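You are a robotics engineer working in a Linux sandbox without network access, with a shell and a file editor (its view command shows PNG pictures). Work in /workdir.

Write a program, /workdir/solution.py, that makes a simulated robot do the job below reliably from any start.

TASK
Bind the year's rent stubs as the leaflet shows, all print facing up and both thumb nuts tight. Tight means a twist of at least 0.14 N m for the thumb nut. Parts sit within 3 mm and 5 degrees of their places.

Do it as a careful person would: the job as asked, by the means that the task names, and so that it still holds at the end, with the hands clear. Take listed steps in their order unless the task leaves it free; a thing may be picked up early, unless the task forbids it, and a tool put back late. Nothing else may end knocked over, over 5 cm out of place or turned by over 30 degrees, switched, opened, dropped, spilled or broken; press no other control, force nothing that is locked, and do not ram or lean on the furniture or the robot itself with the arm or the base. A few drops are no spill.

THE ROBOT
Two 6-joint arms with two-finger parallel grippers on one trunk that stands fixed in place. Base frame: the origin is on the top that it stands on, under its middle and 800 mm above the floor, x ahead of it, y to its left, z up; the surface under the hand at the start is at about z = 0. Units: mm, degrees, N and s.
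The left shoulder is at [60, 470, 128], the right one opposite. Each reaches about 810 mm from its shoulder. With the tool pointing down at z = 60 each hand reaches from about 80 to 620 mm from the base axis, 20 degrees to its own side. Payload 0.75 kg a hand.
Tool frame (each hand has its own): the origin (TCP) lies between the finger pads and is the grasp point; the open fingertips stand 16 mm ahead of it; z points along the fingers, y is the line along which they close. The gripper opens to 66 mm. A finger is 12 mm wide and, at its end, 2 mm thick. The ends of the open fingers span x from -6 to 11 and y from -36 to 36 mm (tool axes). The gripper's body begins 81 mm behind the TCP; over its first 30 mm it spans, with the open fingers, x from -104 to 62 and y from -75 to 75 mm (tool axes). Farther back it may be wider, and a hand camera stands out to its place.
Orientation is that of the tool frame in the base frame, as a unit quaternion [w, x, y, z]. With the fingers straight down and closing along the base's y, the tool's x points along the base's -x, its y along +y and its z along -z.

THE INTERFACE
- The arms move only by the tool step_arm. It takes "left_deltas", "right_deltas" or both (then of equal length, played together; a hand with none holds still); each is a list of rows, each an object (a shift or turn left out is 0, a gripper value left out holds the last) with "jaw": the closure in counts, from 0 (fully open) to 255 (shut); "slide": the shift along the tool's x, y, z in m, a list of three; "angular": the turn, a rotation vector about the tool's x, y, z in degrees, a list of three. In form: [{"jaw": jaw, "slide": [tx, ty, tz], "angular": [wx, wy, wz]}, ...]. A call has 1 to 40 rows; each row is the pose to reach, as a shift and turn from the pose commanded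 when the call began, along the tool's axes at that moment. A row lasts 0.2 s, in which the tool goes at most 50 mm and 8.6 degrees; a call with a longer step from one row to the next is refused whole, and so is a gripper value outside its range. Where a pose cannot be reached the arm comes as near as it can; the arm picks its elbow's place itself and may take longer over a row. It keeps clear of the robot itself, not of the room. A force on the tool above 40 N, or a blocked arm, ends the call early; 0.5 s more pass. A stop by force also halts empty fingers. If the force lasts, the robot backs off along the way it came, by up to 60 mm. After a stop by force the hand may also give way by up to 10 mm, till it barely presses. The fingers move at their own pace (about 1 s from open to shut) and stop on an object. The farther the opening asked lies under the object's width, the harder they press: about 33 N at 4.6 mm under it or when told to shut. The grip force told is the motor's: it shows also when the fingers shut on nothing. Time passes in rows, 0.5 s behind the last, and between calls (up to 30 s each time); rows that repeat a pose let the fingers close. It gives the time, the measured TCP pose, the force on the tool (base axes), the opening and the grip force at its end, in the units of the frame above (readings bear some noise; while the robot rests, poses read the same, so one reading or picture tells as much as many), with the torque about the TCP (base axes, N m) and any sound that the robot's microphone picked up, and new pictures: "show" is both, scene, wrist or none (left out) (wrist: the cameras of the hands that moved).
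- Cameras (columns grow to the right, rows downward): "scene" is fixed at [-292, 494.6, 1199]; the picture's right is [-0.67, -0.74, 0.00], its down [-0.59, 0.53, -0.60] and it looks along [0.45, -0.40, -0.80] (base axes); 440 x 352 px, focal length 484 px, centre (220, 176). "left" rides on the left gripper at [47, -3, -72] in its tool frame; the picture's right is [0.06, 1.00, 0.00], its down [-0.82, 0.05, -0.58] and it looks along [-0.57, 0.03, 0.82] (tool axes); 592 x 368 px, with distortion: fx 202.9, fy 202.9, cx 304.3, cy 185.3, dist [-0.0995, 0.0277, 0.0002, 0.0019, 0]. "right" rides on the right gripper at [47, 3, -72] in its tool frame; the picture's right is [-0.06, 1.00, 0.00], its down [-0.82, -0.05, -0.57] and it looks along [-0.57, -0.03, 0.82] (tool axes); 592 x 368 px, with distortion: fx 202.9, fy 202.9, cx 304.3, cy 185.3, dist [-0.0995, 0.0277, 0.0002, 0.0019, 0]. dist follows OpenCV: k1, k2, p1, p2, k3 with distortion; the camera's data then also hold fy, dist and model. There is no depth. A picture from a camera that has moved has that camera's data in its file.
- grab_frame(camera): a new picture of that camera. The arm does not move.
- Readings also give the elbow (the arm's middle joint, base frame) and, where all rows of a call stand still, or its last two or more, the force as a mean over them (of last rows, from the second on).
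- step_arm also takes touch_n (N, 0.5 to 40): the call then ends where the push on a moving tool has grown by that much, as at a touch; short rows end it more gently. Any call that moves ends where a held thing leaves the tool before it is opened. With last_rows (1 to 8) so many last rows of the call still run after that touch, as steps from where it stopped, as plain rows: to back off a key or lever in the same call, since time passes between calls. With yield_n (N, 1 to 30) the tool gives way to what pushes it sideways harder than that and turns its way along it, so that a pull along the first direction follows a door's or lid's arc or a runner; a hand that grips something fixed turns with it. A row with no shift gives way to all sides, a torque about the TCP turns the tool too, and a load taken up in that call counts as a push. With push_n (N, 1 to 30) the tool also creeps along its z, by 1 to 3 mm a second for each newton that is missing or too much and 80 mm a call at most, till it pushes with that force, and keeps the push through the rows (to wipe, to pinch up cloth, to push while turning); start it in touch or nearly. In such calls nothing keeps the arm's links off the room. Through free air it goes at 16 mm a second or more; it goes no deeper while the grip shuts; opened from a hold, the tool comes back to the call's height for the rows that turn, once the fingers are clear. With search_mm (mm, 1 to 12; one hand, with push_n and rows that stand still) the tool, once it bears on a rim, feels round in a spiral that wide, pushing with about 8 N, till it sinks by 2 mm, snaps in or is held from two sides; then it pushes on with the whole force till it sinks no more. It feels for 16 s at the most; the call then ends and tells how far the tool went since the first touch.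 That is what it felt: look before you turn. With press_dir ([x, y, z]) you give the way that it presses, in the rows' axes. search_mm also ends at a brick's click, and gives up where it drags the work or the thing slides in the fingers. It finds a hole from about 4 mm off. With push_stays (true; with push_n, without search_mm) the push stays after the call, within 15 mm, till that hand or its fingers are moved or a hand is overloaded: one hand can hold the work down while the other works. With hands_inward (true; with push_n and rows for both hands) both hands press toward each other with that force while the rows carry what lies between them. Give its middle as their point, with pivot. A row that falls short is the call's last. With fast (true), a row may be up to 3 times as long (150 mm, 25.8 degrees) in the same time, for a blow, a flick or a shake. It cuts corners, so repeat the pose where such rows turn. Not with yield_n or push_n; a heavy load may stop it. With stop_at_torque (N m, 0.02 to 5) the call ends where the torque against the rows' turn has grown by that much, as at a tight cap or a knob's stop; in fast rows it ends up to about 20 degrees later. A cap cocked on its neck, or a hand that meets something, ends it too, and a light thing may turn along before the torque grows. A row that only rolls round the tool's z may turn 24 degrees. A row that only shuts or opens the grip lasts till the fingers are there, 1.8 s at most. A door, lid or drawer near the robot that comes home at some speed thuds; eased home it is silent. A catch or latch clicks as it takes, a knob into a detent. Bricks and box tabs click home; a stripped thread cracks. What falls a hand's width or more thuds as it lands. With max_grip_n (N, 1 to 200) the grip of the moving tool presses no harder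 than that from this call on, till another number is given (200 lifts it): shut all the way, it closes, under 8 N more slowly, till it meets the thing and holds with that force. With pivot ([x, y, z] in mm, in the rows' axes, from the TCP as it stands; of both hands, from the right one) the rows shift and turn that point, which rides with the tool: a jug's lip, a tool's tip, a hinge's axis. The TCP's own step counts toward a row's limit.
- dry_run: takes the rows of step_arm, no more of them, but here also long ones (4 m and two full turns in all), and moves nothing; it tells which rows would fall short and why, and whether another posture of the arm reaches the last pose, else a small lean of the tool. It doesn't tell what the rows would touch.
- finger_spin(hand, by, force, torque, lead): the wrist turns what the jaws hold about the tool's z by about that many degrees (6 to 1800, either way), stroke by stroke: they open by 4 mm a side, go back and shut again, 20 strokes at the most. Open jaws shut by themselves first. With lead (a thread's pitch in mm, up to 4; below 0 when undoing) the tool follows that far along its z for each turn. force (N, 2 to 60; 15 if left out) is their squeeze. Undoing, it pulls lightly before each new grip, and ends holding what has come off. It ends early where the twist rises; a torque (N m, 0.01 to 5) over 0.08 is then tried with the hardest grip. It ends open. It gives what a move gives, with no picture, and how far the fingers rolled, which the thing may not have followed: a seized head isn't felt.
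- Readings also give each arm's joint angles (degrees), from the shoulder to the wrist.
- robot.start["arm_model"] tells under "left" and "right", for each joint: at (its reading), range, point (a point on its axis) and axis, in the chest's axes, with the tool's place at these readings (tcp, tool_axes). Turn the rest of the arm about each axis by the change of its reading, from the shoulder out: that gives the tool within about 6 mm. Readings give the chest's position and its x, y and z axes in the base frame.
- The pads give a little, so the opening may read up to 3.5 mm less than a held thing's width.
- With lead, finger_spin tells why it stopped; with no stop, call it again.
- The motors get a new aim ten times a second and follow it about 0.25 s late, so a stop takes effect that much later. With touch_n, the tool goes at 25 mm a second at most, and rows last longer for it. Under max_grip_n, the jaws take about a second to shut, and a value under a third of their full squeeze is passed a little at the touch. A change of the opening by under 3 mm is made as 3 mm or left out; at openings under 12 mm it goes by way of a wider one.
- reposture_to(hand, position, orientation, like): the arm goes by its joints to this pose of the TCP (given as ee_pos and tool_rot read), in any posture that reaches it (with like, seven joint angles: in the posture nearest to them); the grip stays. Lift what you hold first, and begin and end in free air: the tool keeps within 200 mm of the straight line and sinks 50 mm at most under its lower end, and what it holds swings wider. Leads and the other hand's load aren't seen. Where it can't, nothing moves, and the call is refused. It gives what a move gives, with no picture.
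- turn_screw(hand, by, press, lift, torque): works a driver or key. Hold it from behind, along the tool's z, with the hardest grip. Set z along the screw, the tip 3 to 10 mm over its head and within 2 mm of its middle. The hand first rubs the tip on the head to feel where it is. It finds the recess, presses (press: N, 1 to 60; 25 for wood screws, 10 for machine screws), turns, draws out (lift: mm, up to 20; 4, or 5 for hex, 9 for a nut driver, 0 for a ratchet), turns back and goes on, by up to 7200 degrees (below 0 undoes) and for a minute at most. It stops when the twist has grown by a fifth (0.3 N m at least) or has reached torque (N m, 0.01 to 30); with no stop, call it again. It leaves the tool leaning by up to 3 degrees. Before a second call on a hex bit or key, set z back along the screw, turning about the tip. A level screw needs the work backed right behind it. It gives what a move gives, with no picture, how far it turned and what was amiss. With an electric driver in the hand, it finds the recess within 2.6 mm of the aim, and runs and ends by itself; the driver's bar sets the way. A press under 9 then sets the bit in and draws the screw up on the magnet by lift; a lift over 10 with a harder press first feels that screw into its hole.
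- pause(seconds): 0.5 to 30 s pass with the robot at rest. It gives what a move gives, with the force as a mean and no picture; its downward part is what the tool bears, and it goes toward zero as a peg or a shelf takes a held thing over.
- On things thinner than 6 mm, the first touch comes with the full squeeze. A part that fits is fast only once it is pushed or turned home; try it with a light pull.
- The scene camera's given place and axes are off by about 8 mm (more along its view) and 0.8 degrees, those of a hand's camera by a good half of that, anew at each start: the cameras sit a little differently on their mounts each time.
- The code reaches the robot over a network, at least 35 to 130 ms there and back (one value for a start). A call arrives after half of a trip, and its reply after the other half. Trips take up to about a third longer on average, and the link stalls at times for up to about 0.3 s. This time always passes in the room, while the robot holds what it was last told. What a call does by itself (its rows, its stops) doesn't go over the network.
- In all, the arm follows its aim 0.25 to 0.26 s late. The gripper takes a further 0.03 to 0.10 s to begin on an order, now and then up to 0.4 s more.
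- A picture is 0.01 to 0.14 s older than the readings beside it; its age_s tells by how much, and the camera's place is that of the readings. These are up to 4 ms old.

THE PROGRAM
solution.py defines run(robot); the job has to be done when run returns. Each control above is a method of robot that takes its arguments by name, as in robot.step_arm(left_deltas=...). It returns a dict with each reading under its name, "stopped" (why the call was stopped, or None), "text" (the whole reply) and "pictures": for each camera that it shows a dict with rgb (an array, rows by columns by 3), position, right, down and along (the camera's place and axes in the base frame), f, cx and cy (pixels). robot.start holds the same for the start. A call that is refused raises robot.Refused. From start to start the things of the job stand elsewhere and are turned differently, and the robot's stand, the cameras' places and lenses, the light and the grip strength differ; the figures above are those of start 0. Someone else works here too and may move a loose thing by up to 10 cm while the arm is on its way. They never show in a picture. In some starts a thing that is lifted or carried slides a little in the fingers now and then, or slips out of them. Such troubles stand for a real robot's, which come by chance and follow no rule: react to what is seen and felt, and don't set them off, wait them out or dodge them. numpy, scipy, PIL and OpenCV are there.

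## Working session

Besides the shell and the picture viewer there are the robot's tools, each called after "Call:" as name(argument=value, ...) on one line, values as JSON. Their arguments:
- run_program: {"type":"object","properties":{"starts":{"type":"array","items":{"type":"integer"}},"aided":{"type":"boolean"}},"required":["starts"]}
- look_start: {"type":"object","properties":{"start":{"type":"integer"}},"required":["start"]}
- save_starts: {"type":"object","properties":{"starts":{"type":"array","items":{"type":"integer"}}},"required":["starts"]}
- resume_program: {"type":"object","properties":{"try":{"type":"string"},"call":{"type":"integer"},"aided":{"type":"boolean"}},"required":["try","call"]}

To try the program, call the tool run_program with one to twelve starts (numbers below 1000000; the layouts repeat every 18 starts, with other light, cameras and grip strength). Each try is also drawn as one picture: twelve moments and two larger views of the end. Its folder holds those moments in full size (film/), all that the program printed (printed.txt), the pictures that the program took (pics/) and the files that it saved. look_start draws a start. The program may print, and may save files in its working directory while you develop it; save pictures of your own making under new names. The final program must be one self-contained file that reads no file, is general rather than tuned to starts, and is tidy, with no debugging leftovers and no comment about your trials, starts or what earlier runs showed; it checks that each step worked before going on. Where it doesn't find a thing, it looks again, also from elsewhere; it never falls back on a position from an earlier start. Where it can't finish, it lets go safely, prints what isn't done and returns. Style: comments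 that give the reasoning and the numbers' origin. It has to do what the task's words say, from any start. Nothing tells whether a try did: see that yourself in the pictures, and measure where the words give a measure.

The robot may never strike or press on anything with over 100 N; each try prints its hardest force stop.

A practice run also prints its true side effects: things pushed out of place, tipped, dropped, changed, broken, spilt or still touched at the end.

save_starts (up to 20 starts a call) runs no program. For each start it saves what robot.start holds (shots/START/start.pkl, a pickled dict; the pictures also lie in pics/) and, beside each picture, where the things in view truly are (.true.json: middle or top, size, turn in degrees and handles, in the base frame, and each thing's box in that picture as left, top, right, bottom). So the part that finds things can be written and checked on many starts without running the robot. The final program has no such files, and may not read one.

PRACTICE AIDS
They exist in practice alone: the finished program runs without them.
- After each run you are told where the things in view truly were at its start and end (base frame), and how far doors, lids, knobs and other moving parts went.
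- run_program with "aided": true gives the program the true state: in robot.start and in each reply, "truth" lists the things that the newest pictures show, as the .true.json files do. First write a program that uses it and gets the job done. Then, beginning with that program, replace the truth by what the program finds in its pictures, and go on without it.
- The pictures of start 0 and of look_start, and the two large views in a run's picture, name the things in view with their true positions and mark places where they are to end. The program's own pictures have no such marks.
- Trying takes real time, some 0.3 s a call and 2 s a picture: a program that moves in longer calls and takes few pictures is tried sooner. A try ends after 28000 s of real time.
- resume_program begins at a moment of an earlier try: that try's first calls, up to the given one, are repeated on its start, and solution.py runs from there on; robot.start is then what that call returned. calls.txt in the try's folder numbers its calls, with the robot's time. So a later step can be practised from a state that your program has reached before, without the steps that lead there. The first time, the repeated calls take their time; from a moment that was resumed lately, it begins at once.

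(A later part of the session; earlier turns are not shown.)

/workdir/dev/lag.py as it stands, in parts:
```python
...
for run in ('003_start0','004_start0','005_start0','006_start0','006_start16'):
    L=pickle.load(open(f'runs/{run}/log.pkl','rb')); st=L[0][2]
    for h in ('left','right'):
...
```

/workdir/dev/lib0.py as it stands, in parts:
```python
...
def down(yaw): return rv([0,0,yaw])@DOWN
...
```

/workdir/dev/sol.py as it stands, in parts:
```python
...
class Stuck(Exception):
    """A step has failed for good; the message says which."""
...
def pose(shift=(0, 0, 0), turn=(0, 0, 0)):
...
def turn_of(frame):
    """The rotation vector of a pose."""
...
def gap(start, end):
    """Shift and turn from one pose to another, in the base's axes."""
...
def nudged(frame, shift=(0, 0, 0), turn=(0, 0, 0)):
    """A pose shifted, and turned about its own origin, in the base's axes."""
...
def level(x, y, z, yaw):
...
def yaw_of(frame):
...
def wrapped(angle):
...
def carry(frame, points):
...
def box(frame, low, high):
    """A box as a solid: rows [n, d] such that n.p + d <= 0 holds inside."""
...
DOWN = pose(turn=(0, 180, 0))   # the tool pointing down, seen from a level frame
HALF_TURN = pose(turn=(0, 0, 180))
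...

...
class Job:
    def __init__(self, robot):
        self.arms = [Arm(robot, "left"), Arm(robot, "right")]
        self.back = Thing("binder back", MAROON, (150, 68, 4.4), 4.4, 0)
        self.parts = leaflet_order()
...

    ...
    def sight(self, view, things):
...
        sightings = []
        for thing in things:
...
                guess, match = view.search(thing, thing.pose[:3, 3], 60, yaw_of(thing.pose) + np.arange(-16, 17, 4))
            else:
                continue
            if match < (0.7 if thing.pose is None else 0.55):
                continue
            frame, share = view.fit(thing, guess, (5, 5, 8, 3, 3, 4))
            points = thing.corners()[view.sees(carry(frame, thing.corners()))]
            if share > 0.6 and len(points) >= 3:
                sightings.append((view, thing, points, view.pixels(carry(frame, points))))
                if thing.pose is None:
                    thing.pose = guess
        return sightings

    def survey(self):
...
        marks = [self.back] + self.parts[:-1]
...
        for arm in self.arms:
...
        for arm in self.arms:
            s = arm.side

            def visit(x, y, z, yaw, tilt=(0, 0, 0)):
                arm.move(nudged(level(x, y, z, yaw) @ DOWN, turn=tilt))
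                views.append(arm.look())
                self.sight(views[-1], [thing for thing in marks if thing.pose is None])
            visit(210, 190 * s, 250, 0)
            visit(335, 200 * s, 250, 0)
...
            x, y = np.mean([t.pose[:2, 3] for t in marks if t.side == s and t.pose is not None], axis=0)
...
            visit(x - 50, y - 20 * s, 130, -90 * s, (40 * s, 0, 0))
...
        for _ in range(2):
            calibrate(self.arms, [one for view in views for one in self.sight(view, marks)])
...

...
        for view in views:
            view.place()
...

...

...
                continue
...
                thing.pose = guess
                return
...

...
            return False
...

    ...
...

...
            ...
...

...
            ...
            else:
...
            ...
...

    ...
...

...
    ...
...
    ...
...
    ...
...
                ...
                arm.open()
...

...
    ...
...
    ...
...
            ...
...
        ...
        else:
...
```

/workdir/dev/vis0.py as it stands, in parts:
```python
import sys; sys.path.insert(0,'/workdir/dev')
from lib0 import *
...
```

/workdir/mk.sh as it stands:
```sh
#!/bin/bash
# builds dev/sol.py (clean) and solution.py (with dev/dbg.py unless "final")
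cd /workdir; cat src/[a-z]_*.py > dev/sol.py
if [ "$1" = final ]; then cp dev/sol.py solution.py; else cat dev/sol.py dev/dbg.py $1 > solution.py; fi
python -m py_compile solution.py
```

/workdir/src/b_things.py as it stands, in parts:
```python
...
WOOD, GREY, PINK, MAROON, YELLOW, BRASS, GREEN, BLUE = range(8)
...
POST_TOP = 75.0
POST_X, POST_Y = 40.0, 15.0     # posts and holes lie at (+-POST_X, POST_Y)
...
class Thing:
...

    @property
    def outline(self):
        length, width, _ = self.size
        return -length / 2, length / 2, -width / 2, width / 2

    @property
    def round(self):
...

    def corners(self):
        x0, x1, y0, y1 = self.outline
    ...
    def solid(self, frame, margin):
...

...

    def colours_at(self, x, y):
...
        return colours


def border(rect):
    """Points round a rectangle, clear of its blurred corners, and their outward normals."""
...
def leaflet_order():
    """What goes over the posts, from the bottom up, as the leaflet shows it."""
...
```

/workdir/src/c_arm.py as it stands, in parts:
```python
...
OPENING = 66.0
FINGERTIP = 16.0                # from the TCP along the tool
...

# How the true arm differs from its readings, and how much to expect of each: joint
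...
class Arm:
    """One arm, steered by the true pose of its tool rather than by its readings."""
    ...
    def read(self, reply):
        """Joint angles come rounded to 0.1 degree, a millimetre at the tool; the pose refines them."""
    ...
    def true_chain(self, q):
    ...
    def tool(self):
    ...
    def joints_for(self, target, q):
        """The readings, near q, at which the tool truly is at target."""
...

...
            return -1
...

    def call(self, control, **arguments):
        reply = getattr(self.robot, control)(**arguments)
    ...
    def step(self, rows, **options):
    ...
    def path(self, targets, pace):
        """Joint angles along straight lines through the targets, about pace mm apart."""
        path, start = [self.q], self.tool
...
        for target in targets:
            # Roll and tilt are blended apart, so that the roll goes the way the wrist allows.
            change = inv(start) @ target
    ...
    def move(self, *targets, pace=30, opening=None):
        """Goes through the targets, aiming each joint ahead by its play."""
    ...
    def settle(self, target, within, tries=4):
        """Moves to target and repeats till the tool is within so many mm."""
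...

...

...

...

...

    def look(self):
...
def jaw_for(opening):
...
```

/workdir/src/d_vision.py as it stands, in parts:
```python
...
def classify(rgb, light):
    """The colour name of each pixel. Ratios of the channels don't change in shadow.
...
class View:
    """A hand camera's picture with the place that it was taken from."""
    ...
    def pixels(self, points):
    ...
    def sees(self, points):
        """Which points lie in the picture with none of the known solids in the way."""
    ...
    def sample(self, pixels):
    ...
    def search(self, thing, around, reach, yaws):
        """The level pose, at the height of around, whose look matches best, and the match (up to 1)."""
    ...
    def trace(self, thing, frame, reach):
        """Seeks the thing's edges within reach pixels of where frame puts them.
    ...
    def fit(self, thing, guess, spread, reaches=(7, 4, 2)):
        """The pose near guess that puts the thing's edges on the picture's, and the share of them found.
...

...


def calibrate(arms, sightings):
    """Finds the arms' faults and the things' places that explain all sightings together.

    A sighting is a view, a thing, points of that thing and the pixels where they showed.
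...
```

View /tmp/m.png

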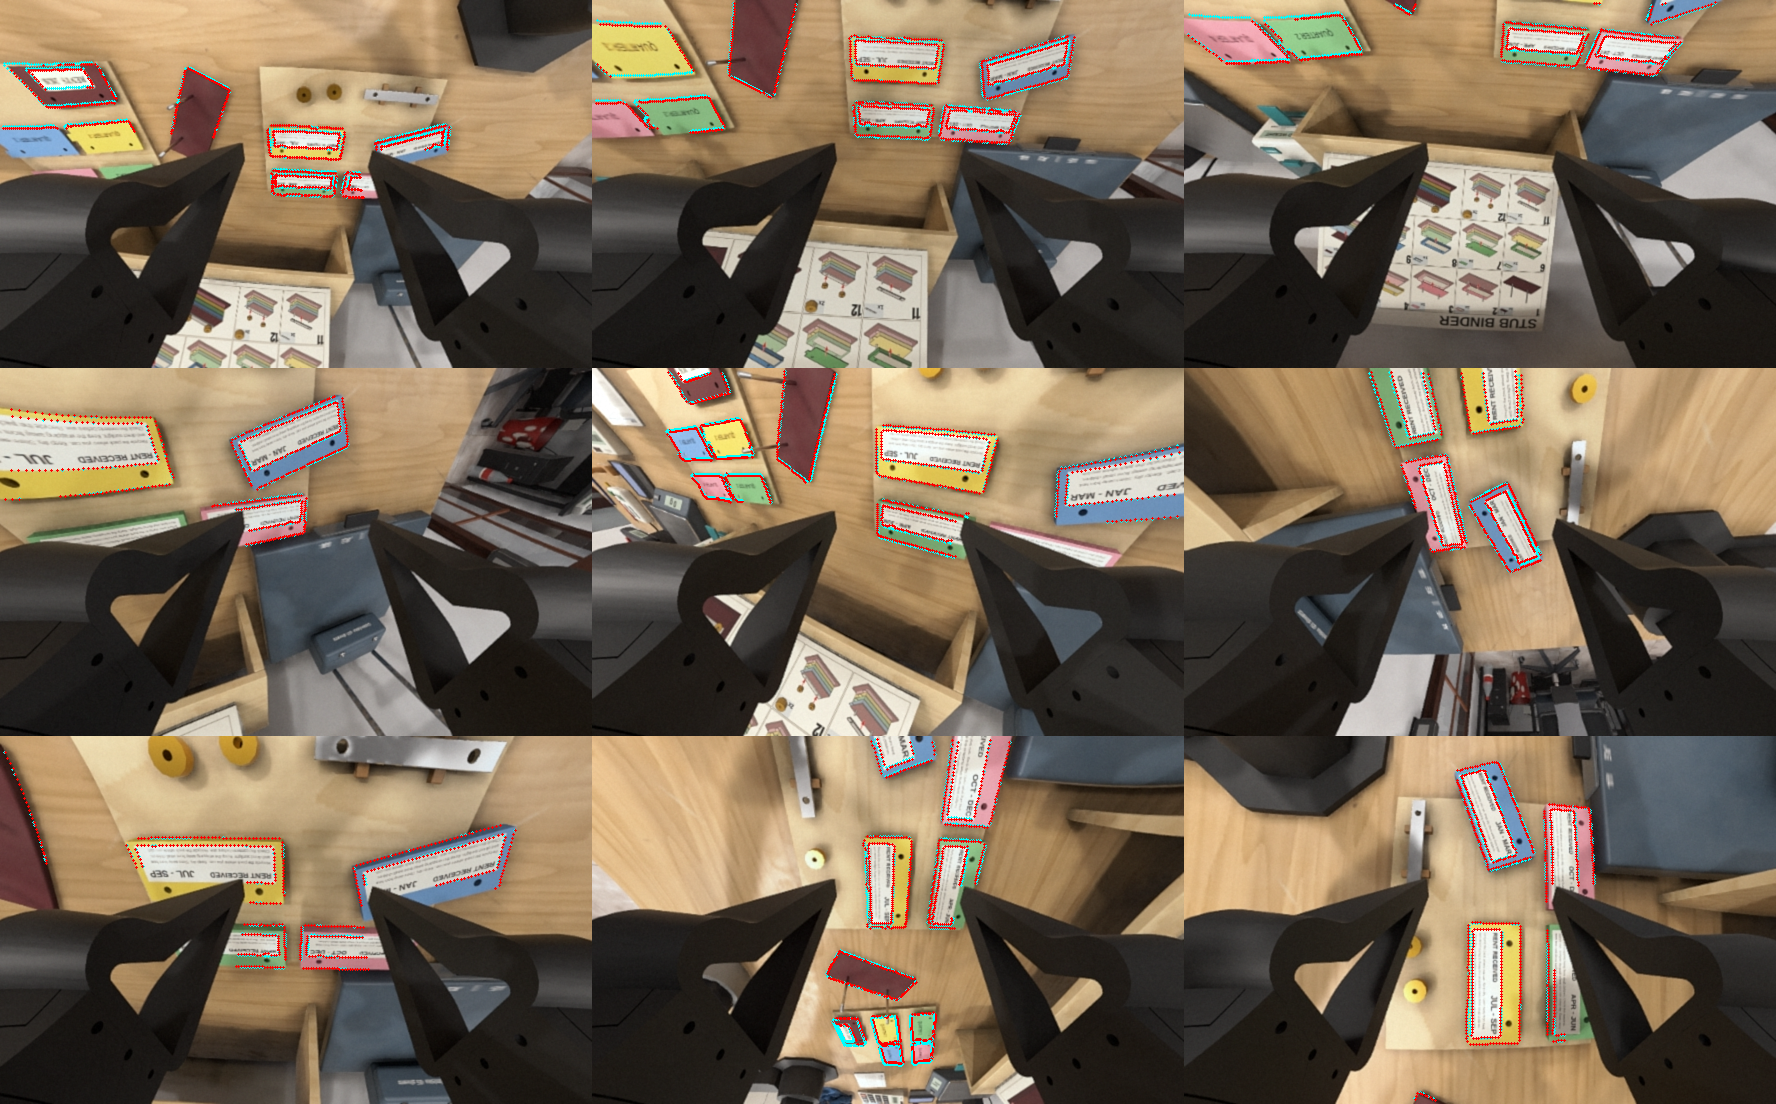

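```bash
cd /workdir/src
python - <<'EOF'
import re
s=open('c_arm.py').read()
s=s.replace('''    def call(self, control''','''    def room(self, target):
        """How many degrees the joints have to spare at target; below 0 if it is out of reach."""
        q = wrapped(self.joints_for(target, self.rest))
        if norm(gap(self.true_chain(q)[0], target)) > 0.5 or q[2] < 25:    # the elbow is straight at 11
            return -1
        return min((q - self.limits[:, 0]).min(), (self.limits[:, 1] - q).min())

    def call(self, control''')
s=s.replace('''    def set_fingers(self, opening, **options):
        self.step([{"jaw": jaw_for(opening)}], **options)
''','''    def rise(self, height):
        """The pose straight above the tool, at that height at least."""
        return nudged(self.tool, (0, 0, max(0, height - self.tool[2, 3])))

    def travel(self, target, opening=None):
        """Goes up, across and down."""
        over = nudged(target, (0, 0, max(0, TRAVEL_HEIGHT - target[2, 3])))
        return self.move(self.rise(TRAVEL_HEIGHT), over, target, opening=opening)

    def shut(self, force):
        self.step([{"jaw": 255}] * 2, max_grip_n=force)

    def open(self, opening=OPENING):
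        self.step([{"jaw": jaw_for(opening)}])
        self.held = None
''')
s=s.replace('''FINGERTIP = 16.0                # from the TCP along the tool
''','''FINGERTIP = 16.0                # from the TCP along the tool
TRAVEL_HEIGHT = 120.0           # of the TCP: what it holds clears the posts by over 20 mm
''')
s=s.replace('''        path, start = [self.q], self.tool
        for target in targets:
''','''        path, start = [self.q], self.tool
        targets = [a for a, b in zip(targets, targets[1:]) if norm(gap(a, b)) > 1] + [targets[-1]]
        for target in targets:
''')
open('c_arm.py','w').write(s)
s=open('b_things.py').read()
s=s.replace('''def border(rect):''','''class LeafletFoot(Thing):
    """The leaflet's white lower margin, with the riser's wood before it and beside it."""

    def colours_at(self, x, y):
        colours = np.where((y > -20) & (y < 8) & (abs(x) < self.size[0] / 2 + 16), WOOD, -1)
        colours[(y >= 0) & (y < 8) & (abs(x) < self.size[0] / 2)] = GREY
        return colours


def border(rect):''')
s=s.replace('''    def corners(self):''','''    @property
    def yaws(self):
        """The turns worth telling apart in a first search."""
        return np.arange(0, 1 if self.round else 360 if self.label or self.tab else 180, 6)

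    def corners(self):''')
open('b_things.py','w').write(s)
EOF
cat > e_job.py <<'EOF'

# ------------------------------------------------------------------ the job

BINDER_X = 205.0        # where both arms reach the posts with ease
TIP_HEIGHT = 11.5       # fingertips in a grasp: midway between a board and the cards on its rails
LEAN = 50.0             # leaning so far, the gripper's rail passes under the riser's top

# Points on the bulky parts of a hand, in the tool frame: the rail that the fingers run on, the
# housing opposite the camera, and the wrist.
HAND = np.array([(x, y, z) for x in (-21, 21) for y in np.linspace(-75, 75, 7) for z in (-79, -89, -99)]
                + [(x, y, z) for x in (-104, -70, -30, 30) for y in (-30, 30) for z in range(-96, -200, -12)])


class Job:
    def __init__(self, robot):
        self.arms = [Arm(robot, "left"), Arm(robot, "right")]
        self.back = Thing("binder back", MAROON, (150, 68, 4.4), 4.4, 0)
        self.parts = leaflet_order()
        self.stack = [self.back]
        self.riser = []         # its solids
        self.vacated = []       # (size, pose) of the parts that have been taken

    @property
    def height(self):
        return sum(part.size[2] for part in self.stack)

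    def look(self, arm):
        view = arm.look()
        if arm.held:
            view.solids.append(arm.held.solid(view.tool @ arm.grip, 1.5))
        return view

    def park(self, arm):
        arm.travel(level(220, 300 * arm.side, 180, -90 * arm.side) @ DOWN)

    # ---- finding out where everything is

    def sight(self, view, things):
        """Sightings of the things' corners; a thing seen for the first time gets its pose."""
        sightings = []
        for thing in things:
            if thing.pose is None and thing.side != -view.arm.side:
                guess, match = view.search(thing, (300, 260 * thing.side, thing.top), 190, thing.yaws)
            elif thing.pose is not None and view.sees(carry(thing.pose, thing.corners())).sum() >= 3:
                guess, match = view.search(thing, thing.pose[:3, 3], 60, yaw_of(thing.pose) + np.arange(-16, 17, 4))
            else:
                continue
            if match < (0.7 if thing.pose is None else 0.55):
                continue
            frame, share = view.fit(thing, guess, (5, 5, 8, 3, 3, 4))
            points = thing.corners()[view.sees(carry(frame, thing.corners()))]
            if share > 0.6 and len(points) >= 3:
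                sightings.append((view, thing, points, view.pixels(carry(frame, points))))
                if thing.pose is None:
                    thing.pose = guess
        return sightings

    def survey(self):
        """Looks at the parts from many sides, which shows where they lie and how the arms err."""
        marks = [self.back] + self.parts[:-1]
        views, ahead = [], []
        for arm in self.arms:
            arm.move(level(260, 260 * arm.side, 260, 0) @ DOWN, opening=OPENING)
        for arm in self.arms:
            s = arm.side

            def visit(x, y, z, yaw, tilt=(0, 0, 0)):
                arm.move(nudged(level(x, y, z, yaw) @ DOWN, turn=tilt))
                views.append(arm.look())
                self.sight(views[-1], [thing for thing in marks if thing.pose is None])
            visit(210, 190 * s, 250, 0)
            visit(335, 200 * s, 250, 0)
            visit(330, 110 * s, 290, 0, (0, -42, 0))
            ahead.append(views[-1])
            x, y = np.mean([t.pose[:2, 3] for t in marks if t.side == s and t.pose is not None], axis=0)
            visit(x - 10, y + 50 * s, 170, 0, (25 * s, 0, 0))
            visit(x - 10, y - 50 * s, 170, 0, (-25 * s, 0, 0))
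            visit(x - 30, y - 50 * s, 170, 80 * s)
            visit(x - 60, y, 90, 0)
            visit(x - 30, y + 50 * s, 150, -90 * s)
            visit(x - 50, y - 20 * s, 130, -90 * s, (40 * s, 0, 0))
            visit(220, 20 * s, 170, -90 * s)
            self.park(arm)
        for _ in range(2):
            calibrate(self.arms, [one for view in views for one in self.sight(view, marks)])
        self.find_riser(ahead)

    def find_riser(self, views):
        """The riser's top overhangs the desk just where a hand's rail is in a grasp."""
        foot = LeafletFoot("leaflet", GREY, (420, 8, 0), 135.0, 0)
        for view in views:
            view.place()
        at, match = max((view.search(foot, (500, 30, foot.top), 120, np.arange(-112, -65, 1.5)) for view in views),
                        key=lambda found: found[1])
        if match < 0.4:
            raise Stuck("the riser with the leaflet wasn't found")
        # The riser is 500 wide and its planks 12 thick; it begins 32 before the leaflet. 5 mm are added.
        self.riser = [box(at, (-255, -37, -15), (255, 190, 5))]
        self.riser += [box(at, (x - 11, -37, -135), (x + 11, 190, 0)) for x in (-244, 244)]

    def clear(self, tool, lift=60):
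        """Whether a hand stays off the riser at this pose, and on its way straight up from it."""
        points = np.concatenate([carry(tool, HAND) + (0, 0, z) for z in np.arange(0, lift + 1, 10)])
        return not any((points @ solid[:, :3].T + solid[:, 3] < 0).all(1).any() for solid in self.riser)

    def find(self, arm, thing, top=None):
        """Seeks a thing from high above: where it was last seen, then from other places."""
        spots = [(x, y * arm.side) for x, y in ((210, 200), (320, 200), (250, 40), (260, 340), (140, 160))]
        if thing.pose is not None:
            spots.insert(0, (np.clip(thing.pose[0, 3] - 20, 150, 330), thing.pose[1, 3]))
        for x, y in spots:
            above = level(x, y, 220, 0) @ DOWN
            if arm.room(above) < 0:
                continue
            arm.travel(above, opening=None if arm.held else OPENING)
            view = self.look(arm)
            if thing not in self.stack:
                view.solids.append(box(self.back.pose, (-75, -34, -5), (75, 34, POST_TOP)))
            guess, match = view.search(thing, (x + 20, y, top or thing.top), 200, thing.yaws)
            if match > 0.55:
                thing.pose = guess
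                return
        raise Stuck(f"the {thing.name} wasn't found")

    def spot(self, view, thing):
        """Measures a loose thing anew, if it shows near where it was. It may lie lower, or askew."""
        yaws = yaw_of(thing.pose) + thing.yaws[abs(wrapped(2 * thing.yaws)) < 30]
        guess, match = view.search(thing, thing.pose[:3, 3], 16 if thing.round else 40, yaws)
        if match < 0.45:
            return False
        frame, share = view.fit(thing, guess, (3, 3, 3, 0.3, 0.3, 3))
        if share > 0.5:
            thing.pose = frame
        return share > 0.5

    # ---- the binder back

    def working_place(self):
        """Midway between the boards, lying as the parts do."""
        edges, yaws = [], []
        for side in (1, -1):
            parts = [part for part in self.parts if part.side == side and part.pose is not None]
            yaws.append(np.median([yaw_of(part.pose) % 180 - 180 for part in parts]))
            along = level(0, 0, 0, yaws[-1])[:3, 0]
            end = side * max((side * carry(part.pose, part.corners()) @ along).max() for part in parts)
            edges.append((end - BINDER_X * along[0]) / along[1])
        return level(BINDER_X, np.clip(np.mean(edges), -45, 45), self.back.top, np.mean(yaws))

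    def inspect_back(self, arm):
        """Measures the bare back and tells from its posts which way round it lies."""
        back = self.back
        for _ in range(3):
            x, y = back.pose[:2, 3]
            arm.travel(level(min(x - 15, 300), y + 70 * arm.side, 170, 0) @ DOWN, opening=OPENING)
            view = self.look(arm)
            if self.spot(view, back):
                back.pose = max((back.pose, back.pose @ HALF_TURN), key=lambda frame: view.posts(frame)[1])
                return
            self.find(arm, back)
        raise Stuck("the binder back couldn't be measured")

    def bring_back(self):
        """Carries the back by a post to where both arms can work on it."""
        back, place = self.back, self.working_place()
        if back.pose is None:
            self.find(self.arms[0], back)
        arm = self.arms[int(back.pose[1, 3] < 0)]
        for _ in range(6):
            self.inspect_back(arm)
            way = gap(back.pose, place)
            if norm(way[:2]) < 20 and abs(way[5]) < 12:
                return self.park(arm)
            plans = []
            for turn in (way[5], way[5] / 2):
                route = [level(*(back.pose[:2, 3] + share * way[:2]), 0, yaw_of(back.pose) + share * turn)
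                         for share in np.linspace(0, 1, 6)]
                for x in (-POST_X, POST_X):
                    for yaw in range(0, 360, 30):
                        tools = [frame @ level(x, POST_Y, 38, yaw) @ DOWN for frame in route]
                        if all(self.clear(tool) for tool in tools):
                            plans.append((min(arm.room(tool) for tool in tools), tools))
                # Poses 36 degrees apart at most: 20 to spare at each means the roll never meets its end.
                plans = [plan for plan in plans if plan[0] > 20]
                if plans:
                    break
            else:
                raise Stuck("the binder back is out of reach")
            tools = max(plans, key=lambda plan: plan[0])[1]
            arm.travel(tools[0], opening=40)
            arm.settle(tools[0], 1.5)
            arm.shut(40)
            if 2 < arm.width < 7:
                arm.move(*[nudged(tool, (0, 0, 14)) for tool in tools], tools[-1], pace=22)
            arm.open(40)
        raise Stuck("the binder back couldn't be brought within reach of both hands")

    # ---- taking a thing

    def grasps(self, thing, frame, lean=0):
        """Tool poses with the fingertips on either side of the middle of a thing at frame."""
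        depth = TIP_HEIGHT - thing.top + 3 * np.sin(np.radians(lean))
        yaws = range(0, 360, 45) if thing.round else (0, 180)
        return [frame @ level(0, 0, depth, yaw) @ DOWN @ pose(turn=(0, lean, 0)) @ pose((0, 0, -FINGERTIP))
                for yaw in yaws]

    def best_grasp(self, arm, thing, frame, lean=0):
        """Of the possible grasps the one nearest to the middle of the wrist's roll, or None."""
        grasps = [grasp for grasp in self.grasps(thing, frame, lean)
                  if arm.room(grasp) > 3 and self.clear(grasp, 10 if lean else 60)]
        return max(grasps, key=lambda grasp: arm.side * grasp[1, 0], default=None)

    def pinch(self, arm, thing, grasp):
        """Lowers the open fingers round the thing and shuts them; the opening tells if they have it."""
        arm.move(nudged(grasp, (0, 0, 14)), grasp, pace=15)
        arm.settle(grasp, 1.2, tries=2)
        arm.shut(10 if thing.size[2] < 3 else 20)      # cards are squeezed no more than they need
        if self.has(arm, thing):
            arm.held, arm.grip = thing, inv(arm.tool) @ thing.pose
            arm.grip[1, 3] = 0                         # the fingers centre it
        else:
            arm.open()
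        return arm.held is thing

    def has(self, arm, thing):
        return -4 < arm.width - thing.size[1] < 2.5

    def draw_out(self, arm, thing):
        """Fetches a thing from beside the riser with a leaning hand and lays it where its like has lain."""
        grasp = self.best_grasp(arm, thing, thing.pose, LEAN)
        if grasp is None:
            raise Stuck(f"the {thing.name} is out of reach")
        others = [part.pose[:3, 3] for part in self.parts if part not in self.stack and part.pose is not None]
        ways = [frame[:3, 3] - thing.pose[:3, 3] for size, frame in self.vacated
                if size == thing.size and min(norm(frame[:3, 3] - other) for other in others) > 65]
        # Failing that, 12 mm nearer: a card still lies well on its 40 mm rails.
        way = min((way for way in ways if way[0] < -50), key=norm, default=np.array([-12, 0, 0])) * (1, 1, 0)
        front, over = np.array([-80, way[1], 0]), np.array([0, 0, thing.top - TIP_HEIGHT + 5])
        arm.travel(nudged(grasp, front + over + (0, 0, 12)), opening=OPENING)
        arm.settle(nudged(grasp, front + over), 1.5)
        arm.move(nudged(grasp, over), pace=15)
        if self.spot(self.look(arm), thing):
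            grasp = min(self.grasps(thing, thing.pose, LEAN), key=lambda other: norm(gap(other, grasp)))
            if self.pinch(arm, thing, grasp):
                arm.move(nudged(grasp, (0, 0, 6)), nudged(grasp, way + (0, 0, 6)), pace=12)
                arm.settle(nudged(grasp, way + (0, 0, 0.5)), 1.2)
                arm.open()
                thing.pose, grasp = nudged(thing.pose, way), nudged(grasp, way)
                front = front - way
        arm.move(nudged(grasp, over), nudged(grasp, front + over), pace=15)

    def take(self, arm, thing):
        """Picks a thing up from wherever it lies now."""
        opening = min(OPENING, thing.size[1] + 18)
        for _ in range(7):
            if thing.pose is None:
                self.find(arm, thing)
            grasp = self.best_grasp(arm, thing, thing.pose)
            if grasp is None:
                self.draw_out(arm, thing)
                continue
            # From 45 mm up and a little toward the camera the whole thing shows.
            arm.travel(grasp @ pose((8, 0, -45)), opening=OPENING)
            if not self.spot(self.look(arm), thing):
                self.find(arm, thing)
                continue
            aimed, grasp = grasp, self.best_grasp(arm, thing, thing.pose)
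            if grasp is None or norm(gap(aimed, grasp)) > 12:
                continue
            if opening < OPENING:
                arm.open(opening)
            if self.pinch(arm, thing, grasp):
                self.vacated.append((thing.size, thing.pose))
                arm.move(nudged(grasp, (0, 0, 30)), pace=15)
                if self.regard(arm):
                    return
                arm.open()
        raise Stuck(f"the {thing.name} couldn't be picked up")

    def regard(self, arm):
        """Measures how the thing sits in the fingers. Gives the view, or None if the thing is gone."""
        if not self.has(arm, arm.held):
            return None
        view = arm.look()
        frame, share = view.fit(arm.held, view.tool @ arm.grip, (3, 1, 2, 2, 4, 2), (14, 7, 4, 2))
        if share > 0.4:
            arm.grip = inv(view.tool) @ frame
        view.solids.append(arm.held.solid(view.tool @ arm.grip, 1.5))
        return view

    # ---- putting it over the posts

    def see_binder(self, view):
        """Measures the binder by its top part; under a pink one by the back, which has nearly its hue."""
        top = self.stack[-1]
        mark, z = (self.back, self.back.top) if top.colour == PINK else (top, self.height)
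        guess, match = view.search(mark, (*self.back.pose[:2, 3], z), 30,
                                   yaw_of(self.back.pose) + np.arange(-12, 13, 4))
        frame, share = view.fit(mark, guess, (3, 3, 0.1, 0.03, 0.03, 3))
        if match < 0.3 or share < 0.4:
            return False
        self.back.pose = level(*frame[:2, 3], self.back.top, yaw_of(frame))
        return True

    def thread(self, arm, part):
        """Lowers the held part over both posts onto the stack and lets go. False if it was lost."""
        thickness = part.size[2]
        hole_y = 0 if part.colour == GREY else POST_Y

        def tool_at(underside, x=0, y=0):
            seat = self.back.pose @ pose((x, y + POST_Y - hole_y, underside + thickness - self.back.top))
            return seat @ inv(arm.grip)

        for _ in range(6):
            arm.travel(tool_at(self.height + 105, y=100))
            view = self.regard(arm)
            if view is None:
                return False
            if not self.see_binder(view):
                raise Stuck("binder lost")
            arm.move(tool_at(POST_TOP + 25, y=-22), tool_at(POST_TOP + 14, y=-22))
            view = self.regard(arm)
            if view is None:
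                return False
            frame, match = view.posts(self.back.pose)
            arm.move(tool_at(POST_TOP + 10))
            arm.settle(tool_at(POST_TOP + 3), 0.8)
            arm.look()
            arm.move(tool_at(POST_TOP - 5), pace=2)
            view = self.regard(arm)
            if view is None:
                return False
            holes = carry(view.tool @ arm.grip, [(x, hole_y, -thickness) for x in (-POST_X, POST_X)])
            print(part.name, holes[:, 2])
            if holes[:, 2].max() < POST_TOP - 2.5:
                break
        else:
            raise Stuck(f"the {part.name} wouldn't go over the posts")
        below = FINGERTIP - arm.grip[2, 3] - thickness      # of the fingertips under the part
        arm.move(tool_at(self.height + max(below, 0) + 1.5), pace=6)
        self.regard(arm)
        arm.open()
        self.stack.append(part)
        arm.move(arm.rise(TRAVEL_HEIGHT), pace=20)
        self.see_binder(arm.look())
        return True

    def work(self):
        self.survey()
        self.bring_back()
        for part in self.parts:
            self.add(part)

    def add(self, part):
        arm = self.arms[int(part.side < 0)]
        self.take(arm, part)
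        self.thread(arm, part)
        self.park(arm)


def run(robot):
    job = Job(robot)
    try:
        job.work()
    except Stuck as reason:
        print(reason)
EOF
python - <<'EOF'
s=open('/workdir/src/d_vision.py').read()
s=s.replace('''

def calibrate(''','''
    def posts(self, frame):
        """The binder's pose by its posts' bright threads, and how well they match."""
        points = carry(frame, [(x, POST_Y, z - frame[2, 3]) for x in (-POST_X, POST_X) for z in range(63, 75)])
        return frame, np.mean(classify(self.sample(self.pixels(points)), self.light) == GREY)


def calibrate(''')
open('/workdir/src/d_vision.py','w').write(s)
EOF
cat > ../dev/dbg.py <<'EOF'


# ======================= development only =======================
import pickle, time, traceback, sys, os, glob
np.set_printoptions(precision=2, suppress=True, linewidth=200)
cv2.setNumThreads(1)
LOG = []; VIEWS = []; STATES = {}; NOW = [0.0]; JOB = []
TR = open('trace.txt', 'w')
def tr(*a): print('%4d %6.1f' % (len(LOG) - 1, NOW[0]), *a, file=TR, flush=True)
def p6(T): return np.r_[T[:3, 3], turn_of(T)]
def _pack(rep):
    rep = dict(rep)
    rep['pictures'] = {k: dict(v, rgb=None) for k, v in (rep.get('pictures') or {}).items()}
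    return rep
class Spy:
    def __init__(s, robot):
        s.r = robot; s.start = robot.start; s.Refused = robot.Refused; LOG.append(('start', {}, _pack(robot.start)))
    def __getattr__(s, name):
        def f(**kw):
            rep = getattr(s.r, name)(**kw); LOG.append((name, kw, _pack(rep))); NOW[0] = rep.get('time_s', NOW[0])
            if name != 'grab_frame':
                extra = [l for l in rep['text'].split('\n') if l.strip() and not l.startswith(('left_', 'right_', 'chest', 'time')) and 'allow a turn' not in l]
                if extra or rep['stopped']: tr('TEXT', name, rep['stopped'], ' | '.join(extra))
            return rep
        return f
def _wrap(cls, name, after, before=None):
    old = getattr(cls, name)
    def new(self, *a, **k):
        if before: before(self, *a, **k)
        out = old(self, *a, **k); after(out, self, *a, **k); return out
    setattr(cls, name, new)
def _view(out, v, arm, shot):
    v.rec = dict(n=len(VIEWS), call=len(LOG) - 1, arm=arm.name, q=v.q, width=v.width, faults=arm.faults.copy(), ops=[], by=sys._getframe(3).f_code.co_name + '<' + sys._getframe(4).f_code.co_name,
                 held=arm.held and arm.held.name, grip=None if arm.grip is None else arm.grip.copy(), stack=len(JOB[0].stack), back=JOB[0].back.pose,
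                 shot=dict(shot, rgb=None))
    os.makedirs('v', exist_ok=True); cv2.imwrite('v/%03d.png' % len(VIEWS), v.rgb[..., ::-1]); VIEWS.append(v.rec)
_wrap(View, '__init__', _view)
def _op(kind):
    def f(out, v, *a, **k):
        args = [x.name if isinstance(x, Thing) else x for x in a]
        v.rec['ops'].append((kind, args, k, out, v.solids[2:]))
        if sys._getframe(2).f_code.co_name == 'sight': return
        if kind == 'search': tr('v%d search' % v.rec['n'], args[0], p6(out[0])[[0, 1, 5]], 'match %.2f' % out[1])
        elif kind == 'fit': tr('v%d fit' % v.rec['n'], args[0], 'z %.1f' % out[0][2, 3], 'd', p6(inv(a[1]) @ out[0]), 'share %.2f' % out[1])
        else: tr('v%d' % v.rec['n'], kind, 'd', p6(inv([x for x in a if isinstance(x, np.ndarray)][0]) @ out[0]), np.round(out[1], 2))
    return f
for _n in ('search', 'fit', 'posts', 'bores'):
    if hasattr(View, _n): _wrap(View, _n, _op(_n))
def _move(out, arm, *t, **k):
    tr('   move', arm.name[0], t[-1][:3, 3].round(0), 'err', gap(t[-1], arm.tool), 'F', LOG[-1][2].get(arm.name + '_force'), 'w', arm.width, '' if out else 'STOPPED')
    LOG[-1][2]['dbg'] = dict(arm=arm.name, want=arm.joints_for(t[-1], arm.q), q=arm.q, aim=arm.aim, lead=arm.lead.copy())
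_wrap(Arm, 'move', _move)
_wrap(Arm, 'shut', lambda out, arm, f: tr('   shut', arm.width))
def _stage(name):
    def before(job, *a, **k):
        tr('==', name, [getattr(x, 'name', x) for x in a if not isinstance(x, np.ndarray)])
        if name in ('add', 'bring_back', 'fasten'):
            robots = [arm.robot for arm in job.arms]
            STATES[NOW[0]] = (name, len(LOG) - 1, pickle.dumps(([{k: v for k, v in arm.__dict__.items() if k != 'robot'} for arm in job.arms],
                [t.pose for t in [job.back] + job.parts], len(job.stack), {k: v for k, v in job.__dict__.items() if k not in ('arms', 'back', 'parts', 'stack')})))
    _wrap(Job, name, lambda *a, **k: None, before)
for _n in ('survey', 'bring_back', 'add', 'take', 'draw_out', 'thread', 'find', 'fasten', 'screw'):
    if hasattr(Job, _n): _stage(_n)
_wrap(Job, '__init__', lambda out, job, r: None, lambda job, r: JOB.append(job))
_run = run
def run(robot):
    try:
        _run(Spy(robot))
    finally:
        pickle.dump((LOG, VIEWS, STATES), open('log.pkl', 'wb')); print('cpu %.0f' % time.process_time())
EOF
cat > ../dev/rp.py <<'EOF'
import sys,pickle,time; sys.path.insert(0,'/workdir/dev')
import numpy as np, cv2
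import sol
from sol import *
np.set_printoptions(precision=2, suppress=True, linewidth=200)
def p6(T): return np.r_[T[:3, 3], turn_of(T)]
class Run:
    """R=Run('012_start0'); R.view(n) rebuilds a View (v.rec has ops: (kind,args,kw,out,solids)); R.thing(name)"""
    def __init__(s,run):
        s.name=run; s.dir=f'/workdir/runs/{run}'; s.L,s.V,s.S=pickle.load(open(s.dir+'/log.pkl','rb')); s.start=s.L[0][2]
        s.job=Job(s)
    def thing(s,name):
        if name=='leaflet': return LeafletFoot("leaflet", GREY, (420, 8, 0), 135.0, 0)
        if 'nut' in name: return sol.thumb_nut() if hasattr(sol,'thumb_nut') else Thing("thumb nut", BRASS, (22, 22, 14), 22.0, 1)
        return [t for t in [s.job.back]+s.job.parts if t.name==name][0]
    def view(s,n,solids=False):
        r=s.V[n]; arm=[a for a in s.job.arms if a.name==r['arm']][0]
        arm.q,arm.width=r['q'],r['width']; arm.faults=r['faults'] if r['faults'].any() else [x for x in s.V if x['arm']==r['arm']][-1]['faults']
        v=View(arm,dict(r['shot'],rgb=cv2.imread(s.dir+'/v/%03d.png'%n)[...,::-1])); v.rec=r
        if solids and r['ops']: v.solids+=r['ops'][-1][4]
        return v
def px(u,sc): return tuple(((np.array(u)+.5)*sc-.5).round().astype(int).tolist())
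def overlay(view,items=None,sc=2,reach=2):
    im=cv2.resize(view.rgb,None,fx=sc,fy=sc,interpolation=cv2.INTER_CUBIC)
    for thing,frame in items:
        if thing is None:
            for u in view.pixels(carry(frame,[(x,POST_Y,POST_TOP-4.4) for x in (-40,40)])): cv2.drawMarker(im,px(u,sc),(0,255,0),cv2.MARKER_CROSS,5)
            continue
        pts,found,_=view.trace(thing,frame,reach)
        for u,f in zip(view.pixels(carry(frame,pts)),found):
            cv2.circle(im,px(u,sc),int(sc>1),(0,255,255),-1)
            if np.isfinite(f[0]): cv2.circle(im,px(f,sc),int(sc>1),(255,0,0),-1)
    return im
def shown(R,n,sc=1):
    v=R.view(n); it=[]
    for kind,a,k,out,_ in v.rec['ops']:
        if kind=='posts': it.append((None,out[0]))
        elif kind!='search' or len(v.rec['ops'])==1: it.append((R.thing(a[0]),out[0]))
    im=overlay(v,it,sc); cv2.putText(im,f"{R.name} v{n} {v.rec['by']}",(3,im.shape[0]-5),0,.4,(0,255,0)); return im
def grid(ims,cols,out='/tmp/m.png'):
    H=max(i.shape[0] for i in ims); W=max(i.shape[1] for i in ims)
    m=np.zeros((H*((len(ims)+cols-1)//cols),W*cols,3),np.uint8)
    for k,i in enumerate(ims): m[k//cols*H:k//cols*H+i.shape[0],k%cols*W:k%cols*W+i.shape[1]]=i
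    cv2.imwrite(out,m[...,::-1])
PAL=np.array([(150,120,80),(255,255,255),(255,130,180),(110,0,30),(255,255,0),(255,130,0),(0,200,0),(0,80,255)],np.uint8)
if __name__=='__main__':   # rp.py run cols scale n n n
    R=Run(sys.argv[1]); grid([shown(R,int(n),float(sys.argv[3])) for n in sys.argv[4:]],int(sys.argv[2]))
EOF
cd ..; ./mk.sh
```

```text
(no output)
```

Call:
run_program(starts=[0,14], aided=true)

```text
start 0: the program ran to its end; ended at 140 s after 77 calls; force stops 1, the hardest at 41 N; side effects: binder stubs pink is still touched; picture: runs/012_start0/film.png
truly, at the start (base frame, mm): binder back middle [264.0, -3.0, 37.0], turned -99.0 degrees; stub block middle [391.0, 313.0, 14.0], turned -89.0 degrees; divider middle [358.0, -339.0, 16.0], turned -96.0 degrees; stub block middle [309.0, 176.0, 14.0], turned -89.0 degrees; divider middle [290.0, -195.0, 16.0], turned -96.0 degrees; stub block middle [392.0, 177.0, 14.0], turned -89.0 degrees; divider middle [373.0, -204.0, 16.0], turned -96.0 degrees; stub block middle [308.0, 312.0, 14.0], turned -89.0 degrees; divider middle [276.0, -330.0, 16.0], turned -96.0 degrees; binder cover middle [208.0, -181.0, 17.0], turned -96.0 degrees; clamp bar middle [225.0, 312.0, 17.0], turned -89.0 degrees; thumb nut middle [223.0, 225.0, 15.0], turned 172.0 degrees; thumb nut middle [226.0, 157.0, 15.0], turned -89.0 degrees; divider board middle [283.0, -260.0, 8.0], turned -96.0 degrees; stub board middle [308.0, 242.0, 8.0], turned -89.0 degrees; binder leaflet middle [631.0, -6.0, 268.0], turned -89.0 degrees
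truly, at the end (base frame, mm): binder back middle [203.0, -3.0, 37.0], turned -94.0 degrees; stub block middle [301.0, -10.0, 111.0], turned -94.0 degrees; divider middle [358.0, -339.0, 16.0], turned -96.0 degrees; stub block middle [309.0, 176.0, 14.0], turned -89.0 degrees; divider middle [290.0, -195.0, 16.0], turned -96.0 degrees; stub block middle [392.0, 177.0, 14.0], turned -89.0 degrees; divider middle [373.0, -204.0, 16.0], turned -96.0 degrees; stub block middle [307.0, 312.0, 14.0], turned -89.0 degrees; divider middle [276.0, -330.0, 16.0], turned -96.0 degrees; binder cover middle [208.0, -181.0, 17.0], turned -96.0 degrees; clamp bar middle [225.0, 312.0, 17.0], turned -89.0 degrees; thumb nut middle [223.0, 225.0, 15.0], turned 172.0 degrees; thumb nut middle [226.0, 157.0, 15.0], turned -89.0 degrees; divider board middle [283.0, -260.0, 8.0], turned -96.0 degrees; stub board middle [308.0, 242.0, 8.0], turned -89.0 degrees; leaflet riser middle [612.0, -6.0, 68.0], turned -89.0 degrees
truly, parts that move: punch waste drawer slides from 0 (shut) to 120 (open) mm: 0 at the start, 0 to 0 on the way, 0 at the end; postage label printer print button slides from 0 (shut) to 2 (open) mm: -0 at the start, -0 to -0 on the way, -0 at the end
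binder lost
cpu 20

start 14: the program ran to its end; ended at 197 s after 115 calls; force stops 5, the hardest at 50 N; side effects: binder stubs pink is still touched; picture: runs/012_start14/film.png
truly, at the start (base frame, mm): binder back middle [334.0, 11.0, 37.0], turned 49.0 degrees; stub block middle [351.0, 329.0, 14.0], turned -81.0 degrees; divider middle [454.0, -307.0, 16.0], turned -80.0 degrees; stub block middle [290.0, 182.0, 14.0], turned -81.0 degrees; divider middle [349.0, -187.0, 16.0], turned -80.0 degrees; stub block middle [372.0, 195.0, 14.0], turned -81.0 degrees; divider middle [431.0, -173.0, 16.0], turned -80.0 degrees; stub block middle [269.0, 316.0, 14.0], turned -81.0 degrees; divider middle [372.0, -321.0, 16.0], turned -80.0 degrees; binder cover middle [266.0, -196.0, 17.0], turned -80.0 degrees; clamp bar middle [187.0, 303.0, 17.0], turned -81.0 degrees; thumb nut middle [203.0, 204.0, 15.0], turned -81.0 degrees; thumb nut middle [216.0, 166.0, 15.0], turned -1.0 degrees; divider board middle [360.0, -251.0, 8.0], turned -80.0 degrees; stub board middle [280.0, 247.0, 8.0], turned -81.0 degrees; binder leaflet middle [580.0, 46.0, 268.0], turned -80.0 degrees
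truly, at the end (base frame, mm): binder back middle [205.0, -18.0, 37.0], turned -79.0 degrees; stub block middle [300.0, 22.0, 120.0], turned -78.0 degrees; divider middle [454.0, -307.0, 16.0], turned -80.0 degrees; stub block middle [290.0, 182.0, 14.0], turned -81.0 degrees; divider middle [349.0, -187.0, 16.0], turned -80.0 degrees; stub block middle [372.0, 195.0, 14.0], turned -81.0 degrees; divider middle [431.0, -173.0, 16.0], turned -80.0 degrees; stub block middle [269.0, 316.0, 14.0], turned -81.0 degrees; divider middle [372.0, -321.0, 16.0], turned -80.0 degrees; binder cover middle [266.0, -196.0, 17.0], turned -80.0 degrees; clamp bar middle [187.0, 303.0, 17.0], turned -81.0 degrees; thumb nut middle [203.0, 204.0, 15.0], turned -81.0 degrees; thumb nut middle [216.0, 166.0, 15.0], turned -1.0 degrees; divider board middle [360.0, -251.0, 8.0], turned -80.0 degrees; stub board middle [280.0, 247.0, 8.0], turned -81.0 degrees; leaflet riser middle [561.0, 43.0, 68.0], turned -80.0 degrees
truly, parts that move: punch waste drawer slides from 0 (shut) to 120 (open) mm: 0 at the start, 0 to 0 on the way, 0 at the end; top left bench drawer slides from 0 (shut) to 450 (open) mm: 0 at the start, 0 to 0 on the way, 0 at the end; postage label printer print button slides from 0 (shut) to 2 (open) mm: -0 at the start, -0 to -0 on the way, -0 at the end
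pink stub block [90.88 46.43]
binder lost
cpu 21
```

```bash
cd /workdir; grep -v "search leaflet" runs/012_start0/trace.txt | cut -c1-220 | tail -52; echo; grep -v "   move" runs/012_start14/trace.txt | cut -c1-200 | tail -32
```

```text
  49   97.3    shut 4.3
  50   99.5    move r [218. -42.  38.] err [-1.09 -1.43 -0.58 -0.27  0.1  -0.1 ] F [0.9, -0.4, 10.0] w 4.3 
  52  104.4    move r [250. -72. 170.] err [ 0.63  1.1  -4.06 -0.51  0.23 -0.05] F [1.3, 1.8, -2.7] w 65.9 
  53  104.4 v21 search binder back [225.08  -5.81  69.4 ] match 0.36
  53  104.4 == find ['right', 'binder back']
  54  106.4    move r [245.  -2. 220.] err [-1.14  1.03 -1.73 -0.41  0.06  0.36] F [-3.9, -14.1, -5.8] w 65.9 
  55  106.4 v22 search binder back [205.08  -1.81  84.  ] match 0.91
  56  108.8    move r [190. -72. 170.] err [-0.49  0.71 -1.95 -0.32  0.01 -0.03] F [3.1, 9.3, 1.6] w 65.9 
  57  108.8 v23 search binder back [203.08  -1.81  84.  ] match 0.93
  57  108.8 v23 fit binder back z 5.3 d [-0.09 -1.88  0.89  0.05 -0.06  1.97] share 0.97
  57  108.8 v23 posts d [ 0. -0.  0. -0. -0.  0.] 0.0
  57  108.8 v23 posts d [-0.  0.  0.  0.  0.  0.] 1.0
  58  113.0    move r [ 220. -300.  180.] err [-1.81  0.4   3.29  0.66 -0.72  0.03] F [3.3, 5.1, 2.1] w 65.9 
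  58  113.0 == add ['pink stub block']
  58  113.0 == take ['left', 'pink stub block']
  59  116.1    move l [394. 324.  72.] err [-0.01  1.53 -0.57  0.02 -0.08 -0.17] F [0.9, -1.0, 3.6] w 65.9 
  60  116.1 v24 search pink stub block [392.1  316.16 -89.59] match 0.81
  60  116.1 v24 fit pink stub block z 20.2 d [ 0.28  0.94  1.5  -0.08  0.01  0.07] share 0.96
  61  118.1 TEXT step_arm stopped in row 4 (left hand): the force on the tool passed its limit at 41 N (the readings are from after the stop); the commanded pose is now the measured one stops so far: 1, the hardest at 41
  61  118.1    move l [393. 316.  29.] err [ 1.89  1.37 19.7  -0.21 -1.04  0.77] F [-2.6, 0.7, 5.1] w 65.3 STOPPED
  62  119.0 TEXT step_arm None stops so far: 1, the hardest at 41 N
  62  119.0    move l [393. 316.  29.] err [ 4.71  0.49 19.21 -0.59 -1.83  0.58] F [-11.3, 6.0, 29.9] w 64.3 
  63  119.8 TEXT step_arm None stops so far: 1, the hardest at 41 N
  63  119.8    move l [393. 316.  29.] err [ 4.82  0.48 19.11 -0.68 -1.86  0.57] F [-12.6, 4.9, 35.1] w 64.2 
  64  123.2 TEXT step_arm None stops so far: 1, the hardest at 41 N
  64  123.2    shut 0.0
  65  124.9 TEXT step_arm None stops so far: 1, the hardest at 41 N
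  66  127.1 TEXT step_arm None stops so far: 1, the hardest at 41 N
  66  127.1    move l [393. 324.  74.] err [-1.   -0.32 -5.2  -0.2   0.05 -0.16] F [0.6, -1.8, 3.5] w 65.9 
  67  127.1 v25 search pink stub block [375.04 313.89 -89.52] match 0.79
  67  127.1 v25 fit pink stub block z 19.7 d [-0.02 -0.8  -0.54  0.06 -0.14  1.4 ] share 1.00
  68  129.4 TEXT step_arm None stops so far: 1, the hardest at 41 N
  68  129.4    move l [374. 322.  73.] err [-0.85  0.8  -3.04  0.11  0.26 -0.18] F [1.2, 0.0, 2.8] w 65.9 
  69  129.4 v26 search pink stub block [374.24 313.9  -88.12] match 0.82
  69  129.4 v26 fit pink stub block z 19.6 d [-0.28 -0.35 -0.07 -0.07  0.01  0.03] share 1.00
  70  130.8 TEXT step_arm None stops so far: 1, the hardest at 41 N
  70  130.8    move l [374. 314.  28.] err [ 0.55  0.37 -1.62 -0.05 -0.07 -0.33] F [1.7, -0.1, 3.5] w 65.9 
  71  131.6 TEXT step_arm None stops so far: 1, the hardest at 41 N
  71  131.6    move l [374. 314.  28.] err [-0.25 -0.53 -1.84  0.08 -0.01  0.11] F [-1.2, 0.3, -2.6] w 65.9 
  72  132.5 TEXT step_arm None stops so far: 1, the hardest at 41 N
  72  132.5    move l [374. 314.  28.] err [-0.76 -0.34 -1.73 -0.21  0.31  0.12] F [-0.8, -0.5, -3.9] w 65.9 
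  73  134.1 TEXT step_arm None stops so far: 1, the hardest at 41 N
  73  134.1    shut 51.2
  74  135.8 TEXT step_arm None stops so far: 1, the hardest at 41 N
  74  135.8    move l [374. 314.  58.] err [-0.74  0.77 -2.37  0.02  0.26 -0.17] F [0.7, 0.5, -5.2] w 51.2 
  75  135.8 v27 fit pink stub block z 48.5 d [-0.24  0.46 -0.06 -0.23  0.06 -0.05] share 1.00
  75  135.8 == thread ['left', 'pink stub block']
  76  140.0 TEXT step_arm None stops so far: 1, the hardest at 41 N
  76  140.0    move l [304.  -9. 128.] err [-2.42  0.93 -4.72  0.72  0.13  0.12] F [-6.3, 12.6, -3.7] w 51.2 
  77  140.0 v28 fit pink stub block z 116.2 d [-0.01 -0.02 -0.02 -0.05 -0.01 -0.03] share 0.93
  77  140.0 v28 search binder back [208.93  -6.1  -90.03] match 0.30
  77  140.0 v28 fit binder back z 4.4 d [-0.28 -4.11  0.   -0.   -0.   -3.84] share 0.88

  92  172.5 TEXT step_arm None stops so far: 5, the hardest at 50 N
  93  172.5 v29 search pink stub block [342.22 327.18 -80.95] match 0.83
  93  172.5 v29 fit pink stub block z 19.5 d [-0.46 -0.93 -0.01 -0.01 -0.07 -1.01] share 1.00
  94  174.9 TEXT step_arm None stops so far: 5, the hardest at 50 N
  95  174.9 v30 search pink stub block [341.23 327.49 -81.96] match 0.87
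  95  174.9 v30 fit pink stub block z 19.6 d [-0.32  0.19  0.1  -0.08 -0.04 -0.03] share 1.00
  96  176.5 TEXT step_arm None stops so far: 5, the hardest at 50 N
  97  177.3 TEXT step_arm None stops so far: 5, the hardest at 50 N
  98  178.2 TEXT step_arm None stops so far: 5, the hardest at 50 N
  99  180.2 TEXT step_arm None stops so far: 5, the hardest at 50 N
  99  180.2    shut 51.1
 100  181.6 TEXT step_arm None stops so far: 5, the hardest at 50 N
 101  181.6 v31 fit pink stub block z 63.0 d [ 0.09  0.68  0.01 -0.48 -0.09 -0.12] share 1.00
 101  181.6 == thread ['left', 'pink stub block']
 102  185.3 TEXT step_arm None stops so far: 5, the hardest at 50 N
 103  185.3 v32 fit pink stub block z 109.4 d [-0.03 -0.01  0.02 -0.13  0.01  0.01] share 0.95
 103  185.3 v32 search binder back [204.9    4.12 -79.18] match 0.45
 103  185.3 v32 fit binder back z 4.4 d [ 0.03 -1.96 -0.03  0.   -0.   -0.05] share 0.55
 104  187.3 TEXT step_arm None stops so far: 5, the hardest at 50 N
 105  187.3 v33 fit pink stub block z 84.0 d [-0.03 -0.02 -0.02  0.14 -0.11 -0.04] share 0.98
 105  187.3 v33 posts d [0. 0. 0. 0. 0. 0.] 0.0
 106  188.3 TEXT step_arm None stops so far: 5, the hardest at 50 N
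 107  189.1 TEXT step_arm None stops so far: 5, the hardest at 50 N
 108  190.0 TEXT step_arm None stops so far: 5, the hardest at 50 N
 109  190.8 TEXT step_arm None stops so far: 5, the hardest at 50 N
 110  191.6 TEXT step_arm None stops so far: 5, the hardest at 50 N
 112  193.7 TEXT step_arm None stops so far: 5, the hardest at 50 N
 113  193.7 v35 fit pink stub block z 76.9 d [-0.81 -0.18  1.35  2.15 33.35 -0.89] share 0.75
 114  196.5 TEXT step_arm None stops so far: 5, the hardest at 50 N
 115  196.5 v36 fit pink stub block z 126.3 d [ 2.8  -0.    0.19  0.16  0.97  0.04] share 0.65
 115  196.5 v36 search binder back [210.98 -18.28 -79.23] match 0.15
 115  196.5 v36 fit binder back z 4.4 d [ 0.68 -2.62  0.   -0.   -0.    0.09] share 0.88
```

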